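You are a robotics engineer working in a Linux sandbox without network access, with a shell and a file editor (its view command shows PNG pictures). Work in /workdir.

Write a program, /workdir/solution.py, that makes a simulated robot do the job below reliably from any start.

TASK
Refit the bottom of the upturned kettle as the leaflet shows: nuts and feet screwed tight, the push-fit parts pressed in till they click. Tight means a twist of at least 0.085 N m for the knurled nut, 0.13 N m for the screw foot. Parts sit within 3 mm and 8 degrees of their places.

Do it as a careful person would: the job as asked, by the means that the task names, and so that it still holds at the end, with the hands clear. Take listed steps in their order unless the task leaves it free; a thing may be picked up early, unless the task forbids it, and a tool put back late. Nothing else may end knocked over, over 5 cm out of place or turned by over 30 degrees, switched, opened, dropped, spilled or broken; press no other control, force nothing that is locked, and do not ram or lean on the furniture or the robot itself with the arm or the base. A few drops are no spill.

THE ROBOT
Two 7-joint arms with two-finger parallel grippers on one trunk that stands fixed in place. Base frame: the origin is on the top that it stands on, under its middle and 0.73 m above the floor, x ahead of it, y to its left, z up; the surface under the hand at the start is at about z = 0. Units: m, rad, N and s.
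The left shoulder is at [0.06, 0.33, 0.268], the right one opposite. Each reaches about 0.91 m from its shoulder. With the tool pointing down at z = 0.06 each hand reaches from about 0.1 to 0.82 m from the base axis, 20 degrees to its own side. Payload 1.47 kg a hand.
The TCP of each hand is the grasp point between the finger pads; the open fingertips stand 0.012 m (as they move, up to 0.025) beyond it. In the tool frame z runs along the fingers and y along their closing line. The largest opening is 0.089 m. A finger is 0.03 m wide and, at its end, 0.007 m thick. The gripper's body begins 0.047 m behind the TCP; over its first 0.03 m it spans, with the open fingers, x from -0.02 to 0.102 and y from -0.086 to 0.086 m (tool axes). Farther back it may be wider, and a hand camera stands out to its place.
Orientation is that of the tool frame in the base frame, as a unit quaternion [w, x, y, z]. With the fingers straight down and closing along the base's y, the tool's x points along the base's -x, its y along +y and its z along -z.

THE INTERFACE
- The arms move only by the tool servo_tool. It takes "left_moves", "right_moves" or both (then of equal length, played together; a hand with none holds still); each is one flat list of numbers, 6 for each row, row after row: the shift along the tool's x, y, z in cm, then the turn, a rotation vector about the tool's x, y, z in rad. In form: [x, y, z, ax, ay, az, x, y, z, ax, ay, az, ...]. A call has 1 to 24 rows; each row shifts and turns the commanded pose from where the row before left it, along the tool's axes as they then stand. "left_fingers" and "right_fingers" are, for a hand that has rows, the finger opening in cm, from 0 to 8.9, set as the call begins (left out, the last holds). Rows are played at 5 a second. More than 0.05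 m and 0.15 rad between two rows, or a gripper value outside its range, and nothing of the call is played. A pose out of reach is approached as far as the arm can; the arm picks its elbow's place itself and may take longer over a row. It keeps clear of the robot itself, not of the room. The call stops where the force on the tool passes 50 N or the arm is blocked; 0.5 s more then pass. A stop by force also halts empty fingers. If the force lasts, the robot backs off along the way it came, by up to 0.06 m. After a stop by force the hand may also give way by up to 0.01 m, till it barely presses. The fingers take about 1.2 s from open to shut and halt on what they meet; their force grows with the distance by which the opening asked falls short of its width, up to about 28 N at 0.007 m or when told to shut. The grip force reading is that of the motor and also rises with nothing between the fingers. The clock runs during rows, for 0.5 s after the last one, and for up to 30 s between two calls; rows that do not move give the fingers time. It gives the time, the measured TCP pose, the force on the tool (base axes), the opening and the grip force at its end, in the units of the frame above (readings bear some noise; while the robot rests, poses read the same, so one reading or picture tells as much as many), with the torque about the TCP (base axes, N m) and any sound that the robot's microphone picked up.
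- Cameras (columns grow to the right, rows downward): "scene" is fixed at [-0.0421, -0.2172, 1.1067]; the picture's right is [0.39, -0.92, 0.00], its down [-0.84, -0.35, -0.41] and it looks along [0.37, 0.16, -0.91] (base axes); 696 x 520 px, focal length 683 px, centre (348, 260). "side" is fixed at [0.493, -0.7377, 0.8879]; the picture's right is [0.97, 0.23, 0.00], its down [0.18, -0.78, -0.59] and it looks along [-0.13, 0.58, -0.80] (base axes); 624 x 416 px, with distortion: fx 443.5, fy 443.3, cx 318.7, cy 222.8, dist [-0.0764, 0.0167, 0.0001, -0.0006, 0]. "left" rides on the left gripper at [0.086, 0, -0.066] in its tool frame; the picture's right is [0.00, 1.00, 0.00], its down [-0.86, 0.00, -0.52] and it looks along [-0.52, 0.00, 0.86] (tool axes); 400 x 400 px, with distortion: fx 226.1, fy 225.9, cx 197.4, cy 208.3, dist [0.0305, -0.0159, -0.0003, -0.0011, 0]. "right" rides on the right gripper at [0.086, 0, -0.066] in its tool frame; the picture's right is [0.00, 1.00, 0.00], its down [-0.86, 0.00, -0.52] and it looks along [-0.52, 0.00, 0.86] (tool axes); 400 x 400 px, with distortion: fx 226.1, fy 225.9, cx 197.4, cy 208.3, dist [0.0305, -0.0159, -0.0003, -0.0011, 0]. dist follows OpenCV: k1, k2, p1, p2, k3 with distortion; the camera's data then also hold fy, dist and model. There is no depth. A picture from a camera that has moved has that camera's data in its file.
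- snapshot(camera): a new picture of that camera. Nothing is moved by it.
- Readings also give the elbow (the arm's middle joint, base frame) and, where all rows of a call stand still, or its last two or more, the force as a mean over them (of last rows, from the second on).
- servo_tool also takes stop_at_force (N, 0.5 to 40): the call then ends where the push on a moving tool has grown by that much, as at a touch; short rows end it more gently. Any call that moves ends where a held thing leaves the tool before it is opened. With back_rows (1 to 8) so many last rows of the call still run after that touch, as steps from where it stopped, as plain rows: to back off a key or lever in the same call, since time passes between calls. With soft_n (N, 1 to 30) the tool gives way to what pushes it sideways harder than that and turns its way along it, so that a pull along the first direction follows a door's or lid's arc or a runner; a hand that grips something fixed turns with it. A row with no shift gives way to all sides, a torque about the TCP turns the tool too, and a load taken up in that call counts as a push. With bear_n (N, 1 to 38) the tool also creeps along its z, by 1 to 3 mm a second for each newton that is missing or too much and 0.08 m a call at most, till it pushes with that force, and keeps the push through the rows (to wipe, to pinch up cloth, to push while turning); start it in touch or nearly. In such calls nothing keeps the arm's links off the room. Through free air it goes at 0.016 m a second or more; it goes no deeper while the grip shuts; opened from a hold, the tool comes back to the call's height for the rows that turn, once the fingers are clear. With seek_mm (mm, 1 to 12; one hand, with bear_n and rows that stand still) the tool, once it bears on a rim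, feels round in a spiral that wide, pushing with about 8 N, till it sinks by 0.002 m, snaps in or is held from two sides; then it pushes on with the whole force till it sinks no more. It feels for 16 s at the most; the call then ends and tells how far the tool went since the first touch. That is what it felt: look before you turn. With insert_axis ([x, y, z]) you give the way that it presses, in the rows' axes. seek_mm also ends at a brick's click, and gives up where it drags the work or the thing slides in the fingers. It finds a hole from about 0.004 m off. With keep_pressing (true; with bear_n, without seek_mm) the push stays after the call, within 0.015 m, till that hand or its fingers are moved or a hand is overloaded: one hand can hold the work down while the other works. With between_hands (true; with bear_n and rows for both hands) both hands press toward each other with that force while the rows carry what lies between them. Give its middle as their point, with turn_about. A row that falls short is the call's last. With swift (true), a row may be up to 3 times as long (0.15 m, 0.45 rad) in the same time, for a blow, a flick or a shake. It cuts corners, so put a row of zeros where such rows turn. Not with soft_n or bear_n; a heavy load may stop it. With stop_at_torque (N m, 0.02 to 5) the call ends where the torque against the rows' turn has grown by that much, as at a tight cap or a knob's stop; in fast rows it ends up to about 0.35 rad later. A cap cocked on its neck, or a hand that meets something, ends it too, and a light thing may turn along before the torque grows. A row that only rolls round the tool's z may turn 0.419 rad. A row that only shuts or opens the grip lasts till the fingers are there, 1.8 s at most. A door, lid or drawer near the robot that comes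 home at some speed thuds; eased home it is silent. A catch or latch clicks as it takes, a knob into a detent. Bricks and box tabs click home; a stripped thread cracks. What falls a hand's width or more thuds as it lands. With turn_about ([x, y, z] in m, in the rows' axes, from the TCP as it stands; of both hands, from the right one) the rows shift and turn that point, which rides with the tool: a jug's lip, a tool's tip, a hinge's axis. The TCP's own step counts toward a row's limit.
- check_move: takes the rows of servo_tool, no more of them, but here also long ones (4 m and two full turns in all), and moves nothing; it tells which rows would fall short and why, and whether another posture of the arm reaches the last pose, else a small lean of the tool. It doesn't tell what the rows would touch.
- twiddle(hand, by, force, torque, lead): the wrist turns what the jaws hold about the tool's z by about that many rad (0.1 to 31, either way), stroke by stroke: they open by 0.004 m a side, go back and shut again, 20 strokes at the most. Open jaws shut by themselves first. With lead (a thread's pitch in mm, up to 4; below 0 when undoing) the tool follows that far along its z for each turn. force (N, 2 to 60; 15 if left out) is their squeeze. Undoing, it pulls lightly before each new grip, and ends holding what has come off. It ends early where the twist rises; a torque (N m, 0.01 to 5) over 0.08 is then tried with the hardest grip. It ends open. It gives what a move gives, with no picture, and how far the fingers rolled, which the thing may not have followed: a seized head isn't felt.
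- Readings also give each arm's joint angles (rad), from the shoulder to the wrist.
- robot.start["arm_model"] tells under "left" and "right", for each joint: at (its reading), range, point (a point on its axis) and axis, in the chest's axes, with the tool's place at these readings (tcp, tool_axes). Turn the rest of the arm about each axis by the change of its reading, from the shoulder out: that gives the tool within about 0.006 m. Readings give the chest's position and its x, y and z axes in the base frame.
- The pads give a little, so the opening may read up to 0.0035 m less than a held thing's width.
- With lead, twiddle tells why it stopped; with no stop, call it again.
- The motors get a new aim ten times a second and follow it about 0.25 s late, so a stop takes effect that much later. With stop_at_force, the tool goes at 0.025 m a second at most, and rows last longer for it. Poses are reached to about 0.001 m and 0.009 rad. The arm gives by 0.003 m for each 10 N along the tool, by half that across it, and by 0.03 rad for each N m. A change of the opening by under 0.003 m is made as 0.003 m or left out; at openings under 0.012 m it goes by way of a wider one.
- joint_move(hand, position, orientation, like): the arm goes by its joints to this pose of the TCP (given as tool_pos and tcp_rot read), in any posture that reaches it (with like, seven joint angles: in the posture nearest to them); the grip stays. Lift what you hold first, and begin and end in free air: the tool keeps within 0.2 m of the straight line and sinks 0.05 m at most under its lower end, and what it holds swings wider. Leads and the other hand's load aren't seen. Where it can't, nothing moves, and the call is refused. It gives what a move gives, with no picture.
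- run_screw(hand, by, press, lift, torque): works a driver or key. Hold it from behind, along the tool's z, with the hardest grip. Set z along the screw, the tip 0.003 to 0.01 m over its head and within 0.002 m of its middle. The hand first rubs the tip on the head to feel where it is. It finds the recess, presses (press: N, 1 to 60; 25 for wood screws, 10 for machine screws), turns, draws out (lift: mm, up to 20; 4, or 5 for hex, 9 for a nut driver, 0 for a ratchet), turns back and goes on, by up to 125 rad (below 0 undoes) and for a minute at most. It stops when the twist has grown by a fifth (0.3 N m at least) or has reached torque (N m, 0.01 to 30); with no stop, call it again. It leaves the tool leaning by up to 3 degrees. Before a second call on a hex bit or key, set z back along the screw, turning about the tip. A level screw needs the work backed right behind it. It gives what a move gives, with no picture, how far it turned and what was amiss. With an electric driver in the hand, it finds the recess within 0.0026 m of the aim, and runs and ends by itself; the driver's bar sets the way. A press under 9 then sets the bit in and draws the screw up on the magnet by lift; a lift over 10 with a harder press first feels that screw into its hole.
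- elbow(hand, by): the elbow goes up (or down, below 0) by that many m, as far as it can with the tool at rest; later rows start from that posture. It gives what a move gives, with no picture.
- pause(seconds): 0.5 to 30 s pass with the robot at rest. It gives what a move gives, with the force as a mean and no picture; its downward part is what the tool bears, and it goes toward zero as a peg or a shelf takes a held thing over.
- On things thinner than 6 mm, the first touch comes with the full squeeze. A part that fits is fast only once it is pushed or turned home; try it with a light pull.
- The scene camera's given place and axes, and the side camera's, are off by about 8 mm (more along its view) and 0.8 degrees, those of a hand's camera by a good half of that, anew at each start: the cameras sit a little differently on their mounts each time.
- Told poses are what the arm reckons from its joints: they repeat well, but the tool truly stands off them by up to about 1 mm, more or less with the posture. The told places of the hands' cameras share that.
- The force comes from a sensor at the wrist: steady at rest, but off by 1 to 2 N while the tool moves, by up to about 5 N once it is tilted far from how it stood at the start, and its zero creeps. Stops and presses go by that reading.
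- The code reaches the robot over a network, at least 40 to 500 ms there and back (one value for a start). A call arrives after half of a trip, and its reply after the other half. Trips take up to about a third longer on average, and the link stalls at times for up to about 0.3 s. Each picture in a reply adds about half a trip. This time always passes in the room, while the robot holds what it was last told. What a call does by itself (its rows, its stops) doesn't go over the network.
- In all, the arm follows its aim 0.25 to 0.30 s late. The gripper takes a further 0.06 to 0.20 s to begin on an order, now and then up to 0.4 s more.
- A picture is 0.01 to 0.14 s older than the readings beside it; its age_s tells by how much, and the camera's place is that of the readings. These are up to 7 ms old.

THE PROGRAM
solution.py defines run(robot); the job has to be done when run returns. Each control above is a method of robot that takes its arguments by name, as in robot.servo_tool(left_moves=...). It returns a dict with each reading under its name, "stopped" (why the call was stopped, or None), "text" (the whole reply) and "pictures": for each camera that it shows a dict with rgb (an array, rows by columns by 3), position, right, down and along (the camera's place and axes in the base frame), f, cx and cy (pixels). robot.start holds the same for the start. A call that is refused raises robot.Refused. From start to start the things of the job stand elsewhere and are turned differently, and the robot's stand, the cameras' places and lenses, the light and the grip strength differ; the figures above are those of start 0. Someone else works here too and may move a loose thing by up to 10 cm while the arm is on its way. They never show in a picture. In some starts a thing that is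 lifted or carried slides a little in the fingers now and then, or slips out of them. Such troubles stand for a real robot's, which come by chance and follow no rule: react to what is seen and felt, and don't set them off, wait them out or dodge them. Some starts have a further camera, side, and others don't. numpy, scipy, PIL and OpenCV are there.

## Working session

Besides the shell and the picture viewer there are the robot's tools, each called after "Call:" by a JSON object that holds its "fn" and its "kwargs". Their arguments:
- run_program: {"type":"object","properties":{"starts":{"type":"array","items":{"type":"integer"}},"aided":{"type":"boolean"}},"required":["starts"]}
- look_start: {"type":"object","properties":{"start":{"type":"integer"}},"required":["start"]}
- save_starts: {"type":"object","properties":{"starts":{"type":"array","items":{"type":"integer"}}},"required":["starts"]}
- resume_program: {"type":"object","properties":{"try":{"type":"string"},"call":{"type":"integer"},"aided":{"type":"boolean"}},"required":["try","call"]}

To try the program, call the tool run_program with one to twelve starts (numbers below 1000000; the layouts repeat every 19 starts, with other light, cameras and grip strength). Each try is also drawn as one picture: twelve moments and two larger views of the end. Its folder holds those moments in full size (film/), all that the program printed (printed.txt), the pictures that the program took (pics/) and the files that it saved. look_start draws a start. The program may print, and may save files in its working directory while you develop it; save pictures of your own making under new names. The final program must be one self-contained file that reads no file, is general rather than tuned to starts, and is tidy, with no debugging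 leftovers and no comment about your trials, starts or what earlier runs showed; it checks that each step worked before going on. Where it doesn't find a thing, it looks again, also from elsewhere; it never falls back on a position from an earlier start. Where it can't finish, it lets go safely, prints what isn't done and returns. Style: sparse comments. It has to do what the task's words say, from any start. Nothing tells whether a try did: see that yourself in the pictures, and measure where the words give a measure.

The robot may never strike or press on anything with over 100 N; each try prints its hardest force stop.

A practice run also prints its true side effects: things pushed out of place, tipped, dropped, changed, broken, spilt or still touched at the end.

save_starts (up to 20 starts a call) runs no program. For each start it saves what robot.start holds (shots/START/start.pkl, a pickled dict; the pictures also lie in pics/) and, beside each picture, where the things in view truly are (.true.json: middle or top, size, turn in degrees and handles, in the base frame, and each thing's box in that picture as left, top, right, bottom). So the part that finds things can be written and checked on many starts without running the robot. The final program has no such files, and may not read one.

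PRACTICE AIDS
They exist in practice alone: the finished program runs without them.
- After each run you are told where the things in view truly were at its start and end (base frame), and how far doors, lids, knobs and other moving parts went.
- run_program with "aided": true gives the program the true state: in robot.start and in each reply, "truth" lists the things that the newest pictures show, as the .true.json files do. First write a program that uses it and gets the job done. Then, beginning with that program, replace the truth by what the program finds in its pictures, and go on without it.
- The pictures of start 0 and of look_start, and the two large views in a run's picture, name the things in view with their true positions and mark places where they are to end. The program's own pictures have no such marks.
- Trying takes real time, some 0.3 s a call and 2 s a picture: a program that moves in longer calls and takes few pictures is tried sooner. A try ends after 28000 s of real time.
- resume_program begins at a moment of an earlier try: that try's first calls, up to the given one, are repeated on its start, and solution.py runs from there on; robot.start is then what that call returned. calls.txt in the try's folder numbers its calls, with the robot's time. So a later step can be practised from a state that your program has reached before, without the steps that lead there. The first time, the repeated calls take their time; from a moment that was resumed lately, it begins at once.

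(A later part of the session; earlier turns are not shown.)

```bash
cd /workdir && cat dev/src/j_job.py
```

```text
# ---------------------------------------------------------------- handling

class Handler(Planner):
    def gripping(self, arm):
        """Where the opening and the grip's force disagree, both are read again."""
        width, force = (0.013, 2.5) if arm.held.kind is SEAL else (max(arm.held.width - 0.004, MM), 8)
        for _ in range(6):
            if arm.opening <= width or self.reply[arm.name + "_gripper_force"] > force:
                return arm.opening > width
            self.call("pause", seconds=0.5)
        return False

    def check_hold(self, arm):
        if not self.gripping(arm):
            name, self.last_place = arm.held.kind.name, arm.pose[:3, 3]
            arm.hold(None)
            raise Trouble("the %s slipped out" % name)

    def take(self, step):
        """Ends with the step's part held upright from above."""
        thing, watcher, shifts, looks, hovers = None, None, 0, 0, 0
        for _ in range(24):
            self.stay = 1.5 * max(hovers, 1)
            if thing is None:
                thing, watcher = self.find(step.kind, self.last_place), None
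            self.last_place, thing.shifts = thing.middle, shifts
            unsure = thing.doubtful or not (thing.upright or thing.evidence or thing.expected)
            plan = None if unsure else self.plan_grasp(thing, step)
            looks = looks + 1 if plan is None and not unsure else looks
            if looks > 2:
                self.dismiss(thing)
                raise Trouble("no way to take the %s" % thing.kind.name)
            if plan is None:
                watcher = self.look_round(thing)
                thing = self.examine(watcher, thing)
                continue
            arm, grasp, self.plan = plan.arm, plan.tag, plan
            note("plan", step.kind.name, arm.name, "cost", round(plan.cost, 2), round(grasp.cost, 2), "lean", round(np.arccos(min(1, -plan.goal[2, 2])) / DEG), "final" if grasp.lay is None else grasp.lay[2, :3].round(1), (thing.middle / MM).round(1), thing.pose[2, :3].round(2))  # DEV
            if step.kind is COVER and grasp.lay is None and not self.measured_from(grasp.onward):
                self.measure_kettle(grasp.onward)
                watcher = None
            if abs(arm.opening - plan.opening) > 0.002:
                self.fingers(arm, plan.opening)
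            if watcher is not arm or not self.stands_at(arm, plan.hover):
                self.go(arm, plan.hover, plan.posture)
                thing, watcher, hovers = self.examine(arm, thing), arm, hovers + 1
                continue
            self.stay, hovers = 1.5, 0
            self.close_on(plan, thing)
            self.slide(arm, plan.hover)
            self.check_hold(arm)
            if grasp.lay is None:
                return arm
            if thing.open_above:
                arm = self.hand_over(arm, step)
            shifts += size(grasp.lay[2, :3] - thing.pose[2, :3]) < 0.1 and not thing.propped
            thing, watcher = self.put(arm, step, grasp.lay), None
        raise Trouble("the %s does not come right" % step.kind.name)

    def measured_from(self, plan):
        return self.gauge is not None and self.gauge[0] is plan.arm and size(turn_of(inv(self.gauge[1]) @ plan.goal)) < 0.6

    def measure_kettle(self, plan):
        """The cover hides the kettle, so the camera measures it beforehand from where the hand will come."""
        self.go(plan.arm, plan.hover, plan.posture)
        self.track_kettle(self.look(plan.arm))
        self.gauge = plan.arm, plan.goal

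    def close_on(self, plan, thing):
        arm, grasp = plan.arm, plan.tag
        self.slide(arm, moved(plan.goal, plan.way * 0.025))
        if self.slide(arm, plan.goal, step=0.005, stop_at_force=5)["stopped"] and apart(arm.pose, plan.goal) > 0.002:
            self.loose.remove(thing)
            raise Trouble("the fingers met something on the way to the %s" % thing.kind.name)
        self.settle(arm, plan.goal)
        self.fingers(arm, 0.02 if thing.kind is SEAL else 0)
        held = Thing(thing.kind, inv(arm.pose) @ thing.pose, 1)
        held.pose[1, 3], held.width = inv(grasp.pose)[1, 3], grasp.width
        note("pick", "width", round(arm.opening / MM, 1), "of", round(grasp.width / MM, 1), "off", ((inv(plan.goal) @ arm.pose)[:3, 3] / MM).round(2))  # DEV
        self.loose.remove(thing)
        arm.hold(held)
        under, over = (0.004, 0.004) if grasp.lay is not None else (0.0025, 0.0025) if thing.kind in LINK_KINDS else (0.002, 0.001)
        if not self.gripping(arm) or thing.kind is not SEAL and not -under < arm.opening - grasp.width < over:
            arm.hold(None)
            self.fingers(arm, plan.opening)
            self.slide(arm, plan.hover)
            self.scan(self.look(arm))
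            raise Trouble("the fingers did not close on the %s" % thing.kind.name)
        if thing.kind in LINK_KINDS and grasp.lay is None and (arm.opening > 0.013) != (grasp.width > 0.013):
            held.pose, held.width = held.pose @ at(yaw=np.pi / 2), 0.026 - grasp.width
        if grasp.lay is None:
            steps = grid(np.c_[arm.pose[:3, :2].T, np.zeros((2, 3))], (0.002, 0.00025), (0.0015, 0.00025))
            held.shown = inv(arm.pose) @ search([self.look(arm)], held.kind.body, arm.pose @ held.pose, steps)
        else:  # DEV
            self.look(arm)  # DEV

    def hand_over(self, giver, step):
        """Turns the upturned cover towards the other hand, which takes it by its boss."""
        taker, grasp, back, opening = self.other(giver), next(fitting_grasps(step)), at(z=-0.07), 0.052
        choices = self.random.uniform((0.25, -0.2, 0.3, -0.5, 0, 0), (0.5, 0.2, 0.45, 0.5, 2 * np.pi, 2 * np.pi), (200, 6))
        places = np.array([at(*choice[:4]) @ spin(x=giver.side * np.pi / 2) @ at(yaw=choice[4]) for choice in choices])
        gives, takes = places @ inv(giver.held.pose), places @ np.array([at(yaw=yaw) for yaw in choices[:, 5]]) @ grasp.pose
        giving, costs = self.postures(giver, gives, follow=[gives @ back])
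        taking, more = self.postures(taker, takes @ back, opening, [takes])
        room = np.minimum(*[self.hand_gap(arm, poses @ back, opening) for arm, poses in ((giver, gives), (taker, takes))])
        costs += more - 100 * np.minimum(room, self.hand_gap(giver, gives, opening))
        best = costs.argmin()
        if not np.isfinite(costs[best]):
            raise Trouble("no room to turn the cover over")
        note("hand over", choices[best].round(2), round(costs[best], 2), giving[best].round(2), taking[best].round(2))  # DEV
        self.fingers(taker, opening)
        self.go(giver, gives[best], giving[best])
        self.check_hold(giver)
        self.travel(taker, takes[best] @ back, taking[best])
        views, body = [self.look(taker)], HOLLOW_COVER[:3]
        free = np.vstack([np.eye(6)[:3], np.c_[np.zeros((2, 3)), places[best, :3, :2].T]])
        pose, agree, _ = refine(views, body, search(views, body, places[best], grid(free, *[(0.008, 0.002)] * 3), every=2), free)
        note("shown", ((inv(places[best]) @ pose)[:3, 3] / MM).round(1), (turn_of(inv(places[best]) @ pose) / DEG).round(1), round(agree, 2))  # DEV
        cover = Thing(COVER, pose if agree > 0.45 else places[best], 1)
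        goal = cover.pose @ inv(places[best]) @ takes[best]
        self.loose.append(cover)
        self.close_on(Plan(0, taker, goal, goal @ back, None, opening, grasp), cover)
        self.fingers(giver, 0.016)
        giver.hold(None)
        for arm in giver, taker:
            self.slide(arm, arm.pose @ back)
        self.check_hold(taker)
        return taker

    def put(self, arm, step, lay):
        """Sets the held part down on a bare place, turned as given."""
        for _ in range(4):
            plan = self.plan = self.plan_put(arm, step, lay)
            self.go(arm, plan.hover, plan.posture)
            self.check_hold(arm)
            self.scan(self.look(arm))
            placed = plan.tag
            if self.fine_gap(plan.goal[None], plan.opening)[0] > 0 and clearance([thing.solid for thing in self.loose], placed.filling()[None], 0.0)[0] > 0.005:
                break
        note("put", (placed.middle / MM).round(1), "drop", round((plan.goal @ arm.held.pose - placed.pose)[2, 3] / MM, 1), "lean", round(np.arccos(min(1, -plan.goal[2, 2])) / DEG), round(plan.cost, 2))  # DEV
        self.slide(arm, moved(plan.goal, UP * 0.012))
        self.settle(arm, moved(plan.goal, UP * 0.008))
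        self.slide(arm, moved(plan.goal, -UP * 0.004), step=0.002, stop_at_force=2.5)
        self.fingers(arm, plan.opening)
        arm.hold(None)
        self.slide(arm, plan.hover)
        placed.expected = True
        self.loose.append(placed)
        return placed


# ---------------------------------------------------------------- fitting

class Fitter(Handler):
    def __init__(self, robot):
        super().__init__(robot)
        self.last_place = self.gauge = self.plan = None
        self.zero = np.zeros(3)
        self.twists = []

    def height(self, arm, goal):
        return arm.pose[2, 3] - goal[2, 3]

    def inward(self, arm):
        way = (arm.base - arm.pose[:3, 3]) * (1, 1, 0)
        return way / size(way)

    def press(self, arm, most, done=lambda: False, stride=9):
        """Pushes straight down in steps, making up for the arm's sideways give."""
        start, leaned = arm.pose[:3, 3].copy(), (arm.force - self.zero)[2]
        for _ in range(16):
            force = arm.force - self.zero
            if done() or force[2] > most - 2:
                break
            more = min(stride, most - force[2])
            aside = self.inward(arm) * (force[2] + more - leaned) * 0.06 * MM + (force * 0.12 * MM + 0.3 * (start - arm.pose[:3, 3])) * (1, 1, 0)
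            leaned = force[2] + more
            self.nudge(arm, aside - UP * more * 0.4 * MM)

    def ease(self, arm):
        for _ in range(6):
            force = arm.force - self.zero
            if force[2] < 3:
                break
            self.nudge(arm, (UP * force[2] * 0.4 - self.inward(arm) * force[2] * 0.07 + force * (0.12, 0.12, 0)) * MM)

    def come_over(self, arm, pose):
        self.slide(arm, pose, rest=1)
        self.settle(arm, pose)
        self.call("pause", seconds=0.5)
        self.zero = arm.force

    def touch_down(self, arm, goal, force=4):
        self.slide(arm, moved(goal, -UP * 0.003), step=0.003, stop_at_force=force)

    def check_slide(self, arm, step, views):
        """Allows for how far the held part has slid down the pads since it was gripped."""
        held, body = arm.held, arm.held.kind.body
        slid = max(np.arange(-1.5, 8.1, 0.25) * MM, key=lambda z: sum(edge_score([view], body, view.tool @ at(z=z) @ held.shown) for view in views))
        note("slid", round(slid / MM, 2), ((held.shown - held.pose)[:2, 3] / MM).round(2))  # DEV
        if held.kind is COVER:
            free = np.vstack([np.eye(6)[:3], np.c_[np.zeros((2, 3)), arm.pose[:3, 1:3].T]])
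            guess = arm.pose @ at(z=max(slid, 0)) @ held.shown @ at(*COVER.middle)
            pose, agree, _ = refine(views, centred(COVER), guess, free, reaches=(2, 1.5, 1.5, 1.2))
            note("in hand", ((pose - guess)[:3, 3] @ arm.pose[:3, :3] / MM).round(2), (turn_of(pose @ inv(guess)) @ arm.pose[:3, :3] / DEG).round(1), round(agree, 2))  # DEV
            held.pose = inv(arm.pose) @ (pose if agree > 0.4 else guess) @ at(*-COVER.middle)
        elif slid > 0.0014:
            held.pose = at(z=slid - 0.0006) @ held.pose
        if slid > 0.003 and step.finish == "lay":
            raise Trouble("the %s has slid in the fingers" % step.kind.name)

    def seat_plan(self, arm, step, held):
        plans = self.seat_plans([arm], step, Grasp(inv(held.pose), held.width))
        if not plans:
            raise Trouble("no way to the seat of the %s" % step.kind.name)
        return min(plans, key=lambda plan: plan.cost)

    def insert(self, arm, step):
        held = arm.held
        plan = self.seat_plan(arm, step, held)
        seat, self.plan = inv(self.kettle) @ plan.goal @ held.pose, plan
        self.go(arm, plan.hover, plan.posture)
        self.check_hold(arm)
        views = [self.look(arm)]
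        if step.kind is not COVER:
            self.track_kettle(views[0])
            self.slide(arm, moved(self.kettle @ seat @ inv(held.pose), UP * (step.meets + 0.012)))
            views.append(self.look(arm))
            self.track_kettle(views[1], 0.002)
            self.check_hold(arm)
        self.check_slide(arm, step, views)
        goal = self.kettle @ seat @ inv(held.pose)
        self.clicks = 0
        self.come_over(arm, moved(goal, UP * (step.meets + 0.004)))
        self.check_hold(arm)
        note("over", ((arm.pose - goal)[:3, 3] / MM).round(2))  # DEV
        self.enter(arm, step, goal)
        getattr(self, step.finish)(arm, step, goal)
        self.slide(arm, moved(arm.pose, UP * (plan.hover[2, 3] - arm.pose[2, 3])))

    def enter(self, arm, step, goal):
        """Lowers the part till it stops, and feels for its guide where it stops too high."""
        limit = (step.meets + step.sinks) / 2 if step.finish != "work_on" else step.meets - 0.002
        self.touch_down(arm, goal, 1.5 if step.kind is SEAL else 4)
        note("down", ((arm.pose - goal)[:3, 3] / MM).round(2), "limit", round(limit / MM, 1))  # DEV
        if step.kind is SEAL:
            return
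        for reach, most in (0, 10), (2, 16), (3, 19), (4, 19):
            if reach:
                self.ease(arm)
                self.play(arm, np.zeros((3, 6)), bear_n=6, seek_mm=reach)
                note("SEEK", ((arm.pose - goal)[:3, 3] / MM).round(2), str(self.reply["stopped"])[28:70])  # DEV
                self.check_hold(arm)
            if step.kind in SNUG and self.height(arm, goal) < step.meets + 0.001:
                self.twist_down(arm, goal, limit, range(7, most + 1, 3))
            elif not reach:
                self.press(arm, 5, lambda: self.height(arm, goal) < limit)
            if size((arm.pose - goal)[:2, 3]) > 0.0065 or step.pitch and self.height(arm, goal) < step.sinks - 0.003:
                break
            if self.height(arm, goal) < limit or self.clicks:
                return
            if reach and step.finish == "click":  # it may be in its socket, hanging low in the fingers
                self.press(arm, 31, lambda: self.clicks)
                note("forced", self.clicks, ((arm.pose - goal)[:3, 3] / MM).round(2))  # DEV
                break
        if not self.clicks and self.draws_off(arm, step.meets):
            raise Trouble("the %s does not go onto its seat" % step.kind.name)

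    def wiggle(self, arm, down, turn=0.1):
        self.play(arm, [(0, 0, 25 * down, 0, 0, way * turn) for way in (1, -1, -1, 1)])

    def twist_down(self, arm, goal, height, forces, turn=0.1):
        """Works a snug round part down to a height."""
        for most in forces:
            if self.height(arm, goal) < height or self.clicks:
                return
< truncated lines 279-310 >
... self.fingers(arm, held.width + 0.007)
        plan = self.seat_plan(arm, step, held)
        self.go(arm, plan.hover, plan.posture)
        grip = moved(plan.goal, UP * max(height, 0))
        if self.slide(arm, grip, step=0.005, stop_at_force=5)["stopped"] and apart(arm.pose, grip) > 0.002:
            raise Lost("the %s stands askew" % step.kind.name)
        self.come_over(arm, grip)
        self.fingers(arm, 0)
        arm.hold(held)
        self.check_hold(arm)
        return plan.goal

    def lay(self, arm, step, goal):
        """A part that seems too high and sticks may only hang low in the fingers, so its top is felt."""
        self.press(arm, 7)
        note("laid", ((arm.pose - goal)[:3, 3] / MM).round(2), self.clicks)  # DEV
        held, high = arm.held, self.height(arm, goal) > 0.002
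        if high and self.draws_off(arm, step.meets):
            raise Trouble("the %s stays too high" % step.kind.name)
        self.let_go(arm)
        if high:
            left = self.push_top(arm, self.reach_top(arm, step, 0.007 * (step.kind is SPACER)), step.meets, 8)
            if left > 0.0015:
                self.regrip(arm, step, held, left)
                self.take_back(arm, step, "stays too high")

    def work_on(self, arm, step, goal):
        """The pipe may catch on the heater beside it, and is then tried further inward.
        Under a harder push the pads may slide, so its top is felt afterwards."""
        held, inward = arm.held, (self.kettle - goal)[:3, 3] * (1, 1, 0)
        for _ in range(3):
            for shift, most in (0, 9), (0.7, 12), (1.2, 15), (1.6, 18):
                if shift:
                    self.ease(arm)
                    self.wiggle(arm, -0.002)
                    self.settle(arm, moved(goal, UP * self.height(arm, goal) + inward / size(inward) * shift * MM))
                self.twist_down(arm, goal, 0.0015, range(6, most + 1, 3))
                if self.height(arm, goal) < 0.0015:
                    self.press(arm, 22)
                    break
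            note("laid", ((arm.pose - goal)[:3, 3] / MM).round(2), self.clicks)  # DEV
            self.let_go(arm)
            left = 0 if most < 15 else self.push_top(arm, self.reach_top(arm, step, 0), step.meets, 6)
            if abs(left) < 0.0018:
                return
            goal = self.regrip(arm, step, held, left)
        self.take_back(arm, step, "stays too high")

    def click(self, arm, step, goal):
        held = arm.held
        self.press(arm, 33, lambda: self.clicks or self.height(arm, goal) < -0.003)
        note("clicked", self.clicks, ((arm.pose - goal)[:3, 3] / MM).round(2), (arm.force - self.zero).round(1))  # DEV
        self.let_go(arm)
        for most in 40, 44:
            if not self.clicks:
                left = self.push_top(arm, self.reach_top(arm, step, 0), step.meets, most, lambda: self.clicks)
        if not self.clicks:
            self.twist_down(arm, self.regrip(arm, step, held, left), -0.002, range(8, 30, 4), 0.1 * (step.kind in SNUG))
            if not self.clicks:
                self.take_back(arm, step, "does not click")
            self.let_go(arm)

    def reach_top(self, arm, step, opening, yaws=ROUND, rise=0.0):
        """Brings the fingertips over a part; returns the pose in which they would rest on it once it is seated."""
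        top = step.kind.body[0, 6] if step.kind is SWITCH_ARM else step.kind.extent[2]
        spot = self.kettle @ step.seat @ at(*step.kind.pinches[0][0][0, :2], top + rise + fingertip(opening))
        self.slide(arm, moved(arm.pose, UP * (spot[2, 3] + 0.034 - arm.pose[2, 3])))
        plan = min(self.plans([arm], [spot @ at(yaw=yaw) @ DOWN for yaw in yaws], opening), key=lambda plan: plan.cost, default=None)
        if plan is None:
            raise Lost("no room to press on the %s" % step.kind.name)
        local = inv(self.kettle) @ plan.goal
        self.tried.append(plan)
        self.fingers(arm, opening)
        self.go(arm, plan.hover, plan.posture)
        self.track_kettle(self.look(arm))
        return self.kettle @ local

    def push_top(self, arm, goal, height, most, done=lambda: False):
        """Presses with the fingertips on a part that stands about so high over its seat; returns how high it ends."""
        self.come_over(arm, moved(goal, UP * (height + 0.005)))
        self.touch_down(arm, goal, 3)
        note("top", ((arm.pose - goal)[:3, 3] / MM).round(2))  # DEV
        self.press(arm, most, done)
        left = self.height(arm, goal)
        note("top pressed", round(left / MM, 2), (arm.force - self.zero).round(1), round(arm.opening / MM, 1))  # DEV
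        self.ease(arm)
        return left

    def slip_over(self, arm, step, goal):
        """The seal is oval in the grip and rounds out on the coupler's top."""
        for opening in 0.024, 0.028, 0.032, 0.038:
            self.fingers(arm, opening)
        arm.hold(None)
        self.push_seal(arm, step)

    def perch(self, view, step):
        """The pose of the seal's middle as it perches on the coupler."""
        body, free, seat = centred(SEAL), np.eye(6), self.kettle @ step.seat
        coupler = [(seat, shape(disc(20, 0, step.meets / MM)))]
        level = [(sunk, 0, 0) for sunk in (0, 0.004, 0.008, 0.012)]
        leaning = [(0.011 * tilt, yaw, tilt) for yaw in ROUND[::2] for tilt in (0.22, 0.45)]
        guesses = [seat @ at(z=step.meets + SEAL.middle[2] - sunk, yaw=yaw) @ spin(y=tilt) for sunk, yaw, tilt in level + leaning]
        steps = grid(free, (0.004, 0.001), (0.004, 0.001), (0.002, 0.001))
        poses = sorted([search([view], body, guess, steps, coupler) for guess in guesses], key=lambda T: -edge_score([view], body, T, coupler))
        fits = [refine([view], body, pose, free[[0, 1, 3, 4]], coupler, reaches=(2, 1.5, 1.5, 1.2)) for pose in poses[:10]]
        pose, agree, _ = max(fits, key=lambda fit: fit[1] + edge_score([view], body, fit[0], coupler))
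        note("seal lean", round(np.arccos(pose[2, 2]) / DEG), round(agree, 2))  # DEV
        return pose if agree > 0.55 else guesses[0]

    def level_seal(self, arm, step, perch):
        """A push would wedge a seal that leans far. The coupler keeps it round, so it is gripped and turned level."""
        axis = perch[:3, 2]
        yaws = np.arctan2(axis[1], axis[0]) - heading(self.kettle) + np.array([75, 90, 105, -75, -90, -105]) * DEG
        level = self.reach_top(arm, step, 0.039, yaws, step.meets - SEAL.extent[2])
        middle = carry(self.kettle @ step.seat, UP * (step.meets + SEAL.middle[2] - 0.002))
        grip = frame(perch[:3, 3], np.cross(UP, axis) / size(axis[:2]) * np.arccos(axis[2])) @ at(*-middle) @ level
        self.come_over(arm, moved(level, UP * 0.03))
        self.come_over(arm, moved(grip, axis * 0.016))
        self.slide(arm, grip, step=0.003, stop_at_force=5)
        self.fingers(arm, 0.022)
        note("gripped", round(arm.opening / MM, 1), (arm.force - self.zero).round(1), arm.torque)  # DEV
        self.slide(arm, level @ inv(grip) @ arm.pose, turn=0.05, rest=1)
        note("levelled", ((arm.pose - level)[:3, 3] / MM).round(2), round(arm.opening / MM, 1), (arm.force - self.zero).round(1), arm.torque)  # DEV
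        self.wiggle(arm, 0.0005, 0.2)
        self.fingers(arm, 0.038)

    def push_seal(self, arm, step):
        """Presses the seal level and flush with the coupler's top, then down from both sides."""
        left, flush = step.meets, step.meets - SEAL.extent[2]
        for count, opening in enumerate((0.0245, 0.026, 0.0245, 0.027, 0.0255, 0.0245, 0.026)):
            goal = self.reach_top(arm, step, opening)
            if left > flush - 0.004:
                for _ in range(3 if left > flush + 0.0025 else 0):
                    perch = self.perch(arm.last_view, step)
                    if perch[2, 2] > np.cos(16.5 * DEG):
                        break
                    self.level_seal(arm, step, perch)
                    goal = self.reach_top(arm, step, opening)
                self.fingers(arm, 0.014)
                self.push_top(arm, goal, step.meets, 0)
                self.twist_down(arm, goal, flush + 0.001, (4, 5, 6, 7, 8, 10, 13, 16, 20, 24)[:6 + count], 0.35)
                self.ease(arm)
                left = self.height(arm, goal)
                note("flat", round(left / MM, 1))  # DEV
                if left > flush + 0.0025:
                    continue
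                self.slide(arm, moved(goal, UP * (left + 0.005)))
                self.fingers(arm, opening)
            left = self.push_top(arm, goal, left, 26, lambda: arm.opening < opening - 0.002)
            self.fingers(arm, 0.037)
            if left < -0.006:
                raise Trouble("the seal is not on the coupler")
            if left < (0.0015 if count else 0.0007):
                return
        raise Lost("the seal does not go down")

    def free_arc(self, arm, axis, opening):
        """The widest range of turns of the tool about its present one that touches nothing."""
        turns = np.arange(-66, 67) * 5 * DEG
        poses = np.array([axis @ at(yaw=turn) for turn in turns])
        joint = arm.q[6] - arm.side * turns
        free = (self.fine_gap(poses, opening) > 1.2 * MM) & (joint > arm.low[6] + 0.2) & (joint < arm.high[6] - 0.2)
        Q = np.c_[np.tile(arm.q[:6], (len(turns), 1)), joint]
        free &= self.gaps(arm, Q, opening)[0] > 0.004
        free[66] = True
        arcs = ndimage.label(free)[0]
        return turns[arcs == arcs[66]][[0, -1]]

    def screw(self, arm, step, goal):
        """Turns stroke by stroke, and at the end in small steps till the twist is there."""
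        self.press(arm, 6)
        self.ease(arm)
        opening = arm.held.width + 0.006
        axis = moved(goal, (arm.pose - goal)[:3, 3] * (0.5, 0.5, 0))
        first, last = self.free_arc(arm, axis, opening)
        if last - first < 0.25:
            self.take_back(arm, step, "has no room to be turned")
        note("arc", round(first / DEG), round(last / DEG), "height", round(self.height(arm, goal) / MM, 2))  # DEV
        height, angle, turned, idle, slowly = step.sinks, 0.0, 0.0, [arm.torque[2]], False

        def turn_to(end, most, fingers=None, lead=0.0, **options):
            count = int(np.ceil(abs(end - angle) / most))
            row = (0, 0, 100 * lead * (end - angle) / count / 2 / np.pi, 0, 0, (end - angle) / count)
            self.play(arm, [np.zeros(6)] * (fingers is not None) + [row] * count, fingers, **options)
            middle = (angle + end) / 2
            return middle + wrap(turn_of(inv(axis) @ arm.pose)[2] - middle)

        while turned < 2 * np.pi * (step.sinks / step.pitch + 4):
            shut = None
            if angle > last - 0.15:
                angle = turn_to(first, 0.4, opening)
                self.settle(arm, moved(axis, UP * height) @ at(yaw=first))
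                idle.append(arm.torque[2])
                if slowly:
                    self.fingers(arm, 0)
                else:
                    shut = 0
            before = angle
            if slowly:
                angle = turn_to(angle + 0.1, 0.4, shut)
            else:
                angle = turn_to(last, 0.4, shut, step.pitch, stop_at_torque=0.1)
            turned += angle - before
            height = max(height - step.pitch * (angle - before) / 2 / np.pi, 0)
            twist = arm.torque[2] - np.median(idle[-8:])
            note("stroke", slowly, round(turned / 2 / np.pi, 2), "twist", round(twist, 3), "w", round(arm.opening / MM, 1), (arm.force - self.zero).round(1), bool(self.reply["stopped"]))  # DEV
            self.check_hold(arm)
            if twist > step.twist:
                if height < 1.5 * step.pitch:
                    break
                last = angle - 0.3
                if last < first + 0.4:
                    self.let_go(arm)
                    raise Lost("the %s jams before it is down" % step.kind.name)
            slowly = twist > 0.035 or (not slowly and bool(self.reply["stopped"]))
        else:
            self.take_back(arm, step, "does not get tight")
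        self.twists.append("%s %.2f" % (step.kind.name, twist))
        self.play(arm, (0, 0, 0, 0, 0, -0.02))
        self.let_go(arm)

    def recover(self):
        """Lifts the hands clear and sets down what they hold."""
        for arm in self.arms:
            if not arm.held and arm.opening < 0.004:
                self.fingers(arm, 0.012)
            for _ in range(8):
                if self.hand_gap(arm, arm.pose[None], arm.opening)[0] > 0.011:
                    break
                self.slide(arm, moved(arm.pose, UP * 0.02 if arm.pose[2, 2] < -0.95 else -0.02 * arm.pose[:3, 2]))
            if arm.held:
                self.check_hold(arm)
                up = (arm.pose @ arm.held.pose)[2, :3] - 0.3 * arm.held.pose[2, :3]
                lay = spin(*turn_of(max((T for T, _ in arm.held.kind.rests), key=lambda T: T[2, :3] @ up)))
                placed = self.put(arm, STEPS[len(self.fitted)], lay)
                placed.expected, placed.doubtful = False, placed.kind is not COVER

    def fit(self, step):
        self.last_place, self.sought, self.tried, self.refuted = None, None, [], []
        for _ in range(6):
            try:
                self.plan = None
                self.recover()
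                note("STEP", step.kind.name)  # DEV
                arm = self.take(step)
                self.insert(arm, step)
                self.fitted.append(step)
                self.track_kettle(self.look(arm))
                return
            except Lost:
                raise
            except Trouble as trouble:
                note("TROUBLE", trouble)  # DEV
                print("Setback:", trouble)
                if step in self.fitted:
                    return
                reason = trouble
                self.upset |= {step.kind} & STUBBY
                self.tried += [self.plan] * (self.plan is not None)
        raise reason

    def complete(self):
        wanted = [step.kind for step in STEPS] + [HOLDER]
        return all(sum(thing.trust > 0.22 for thing in self.known(kind)) >= wanted.count(kind) for kind in wanted)

    def work(self):
        for view in self.get_bearings():
            self.scan(view)
        self.survey(self.complete)
        for step in STEPS:
            self.fit(step)


def run(robot):
    fitter = Fitter(robot)
    watch(fitter)  # DEV
    faults = Trouble, robot.Refused, ArithmeticError, LookupError, ValueError
    try:
        fitter.work()
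    except faults as trouble:
        print("Stopped:", trouble)
    try:
        fitter.recover()
        for arm in fitter.arms:
            fitter.park(arm)
    except faults as trouble:
        print("While clearing the hands:", trouble)
    left = [step.kind.name for step in STEPS if step not in fitter.fitted]
    print("Tightened to (N m):", ", ".join(fitter.twists) or "nothing")
    print("Not done: " + ", ".join(left) if left else "All parts are fitted.")
    report(fitter)  # DEV
```

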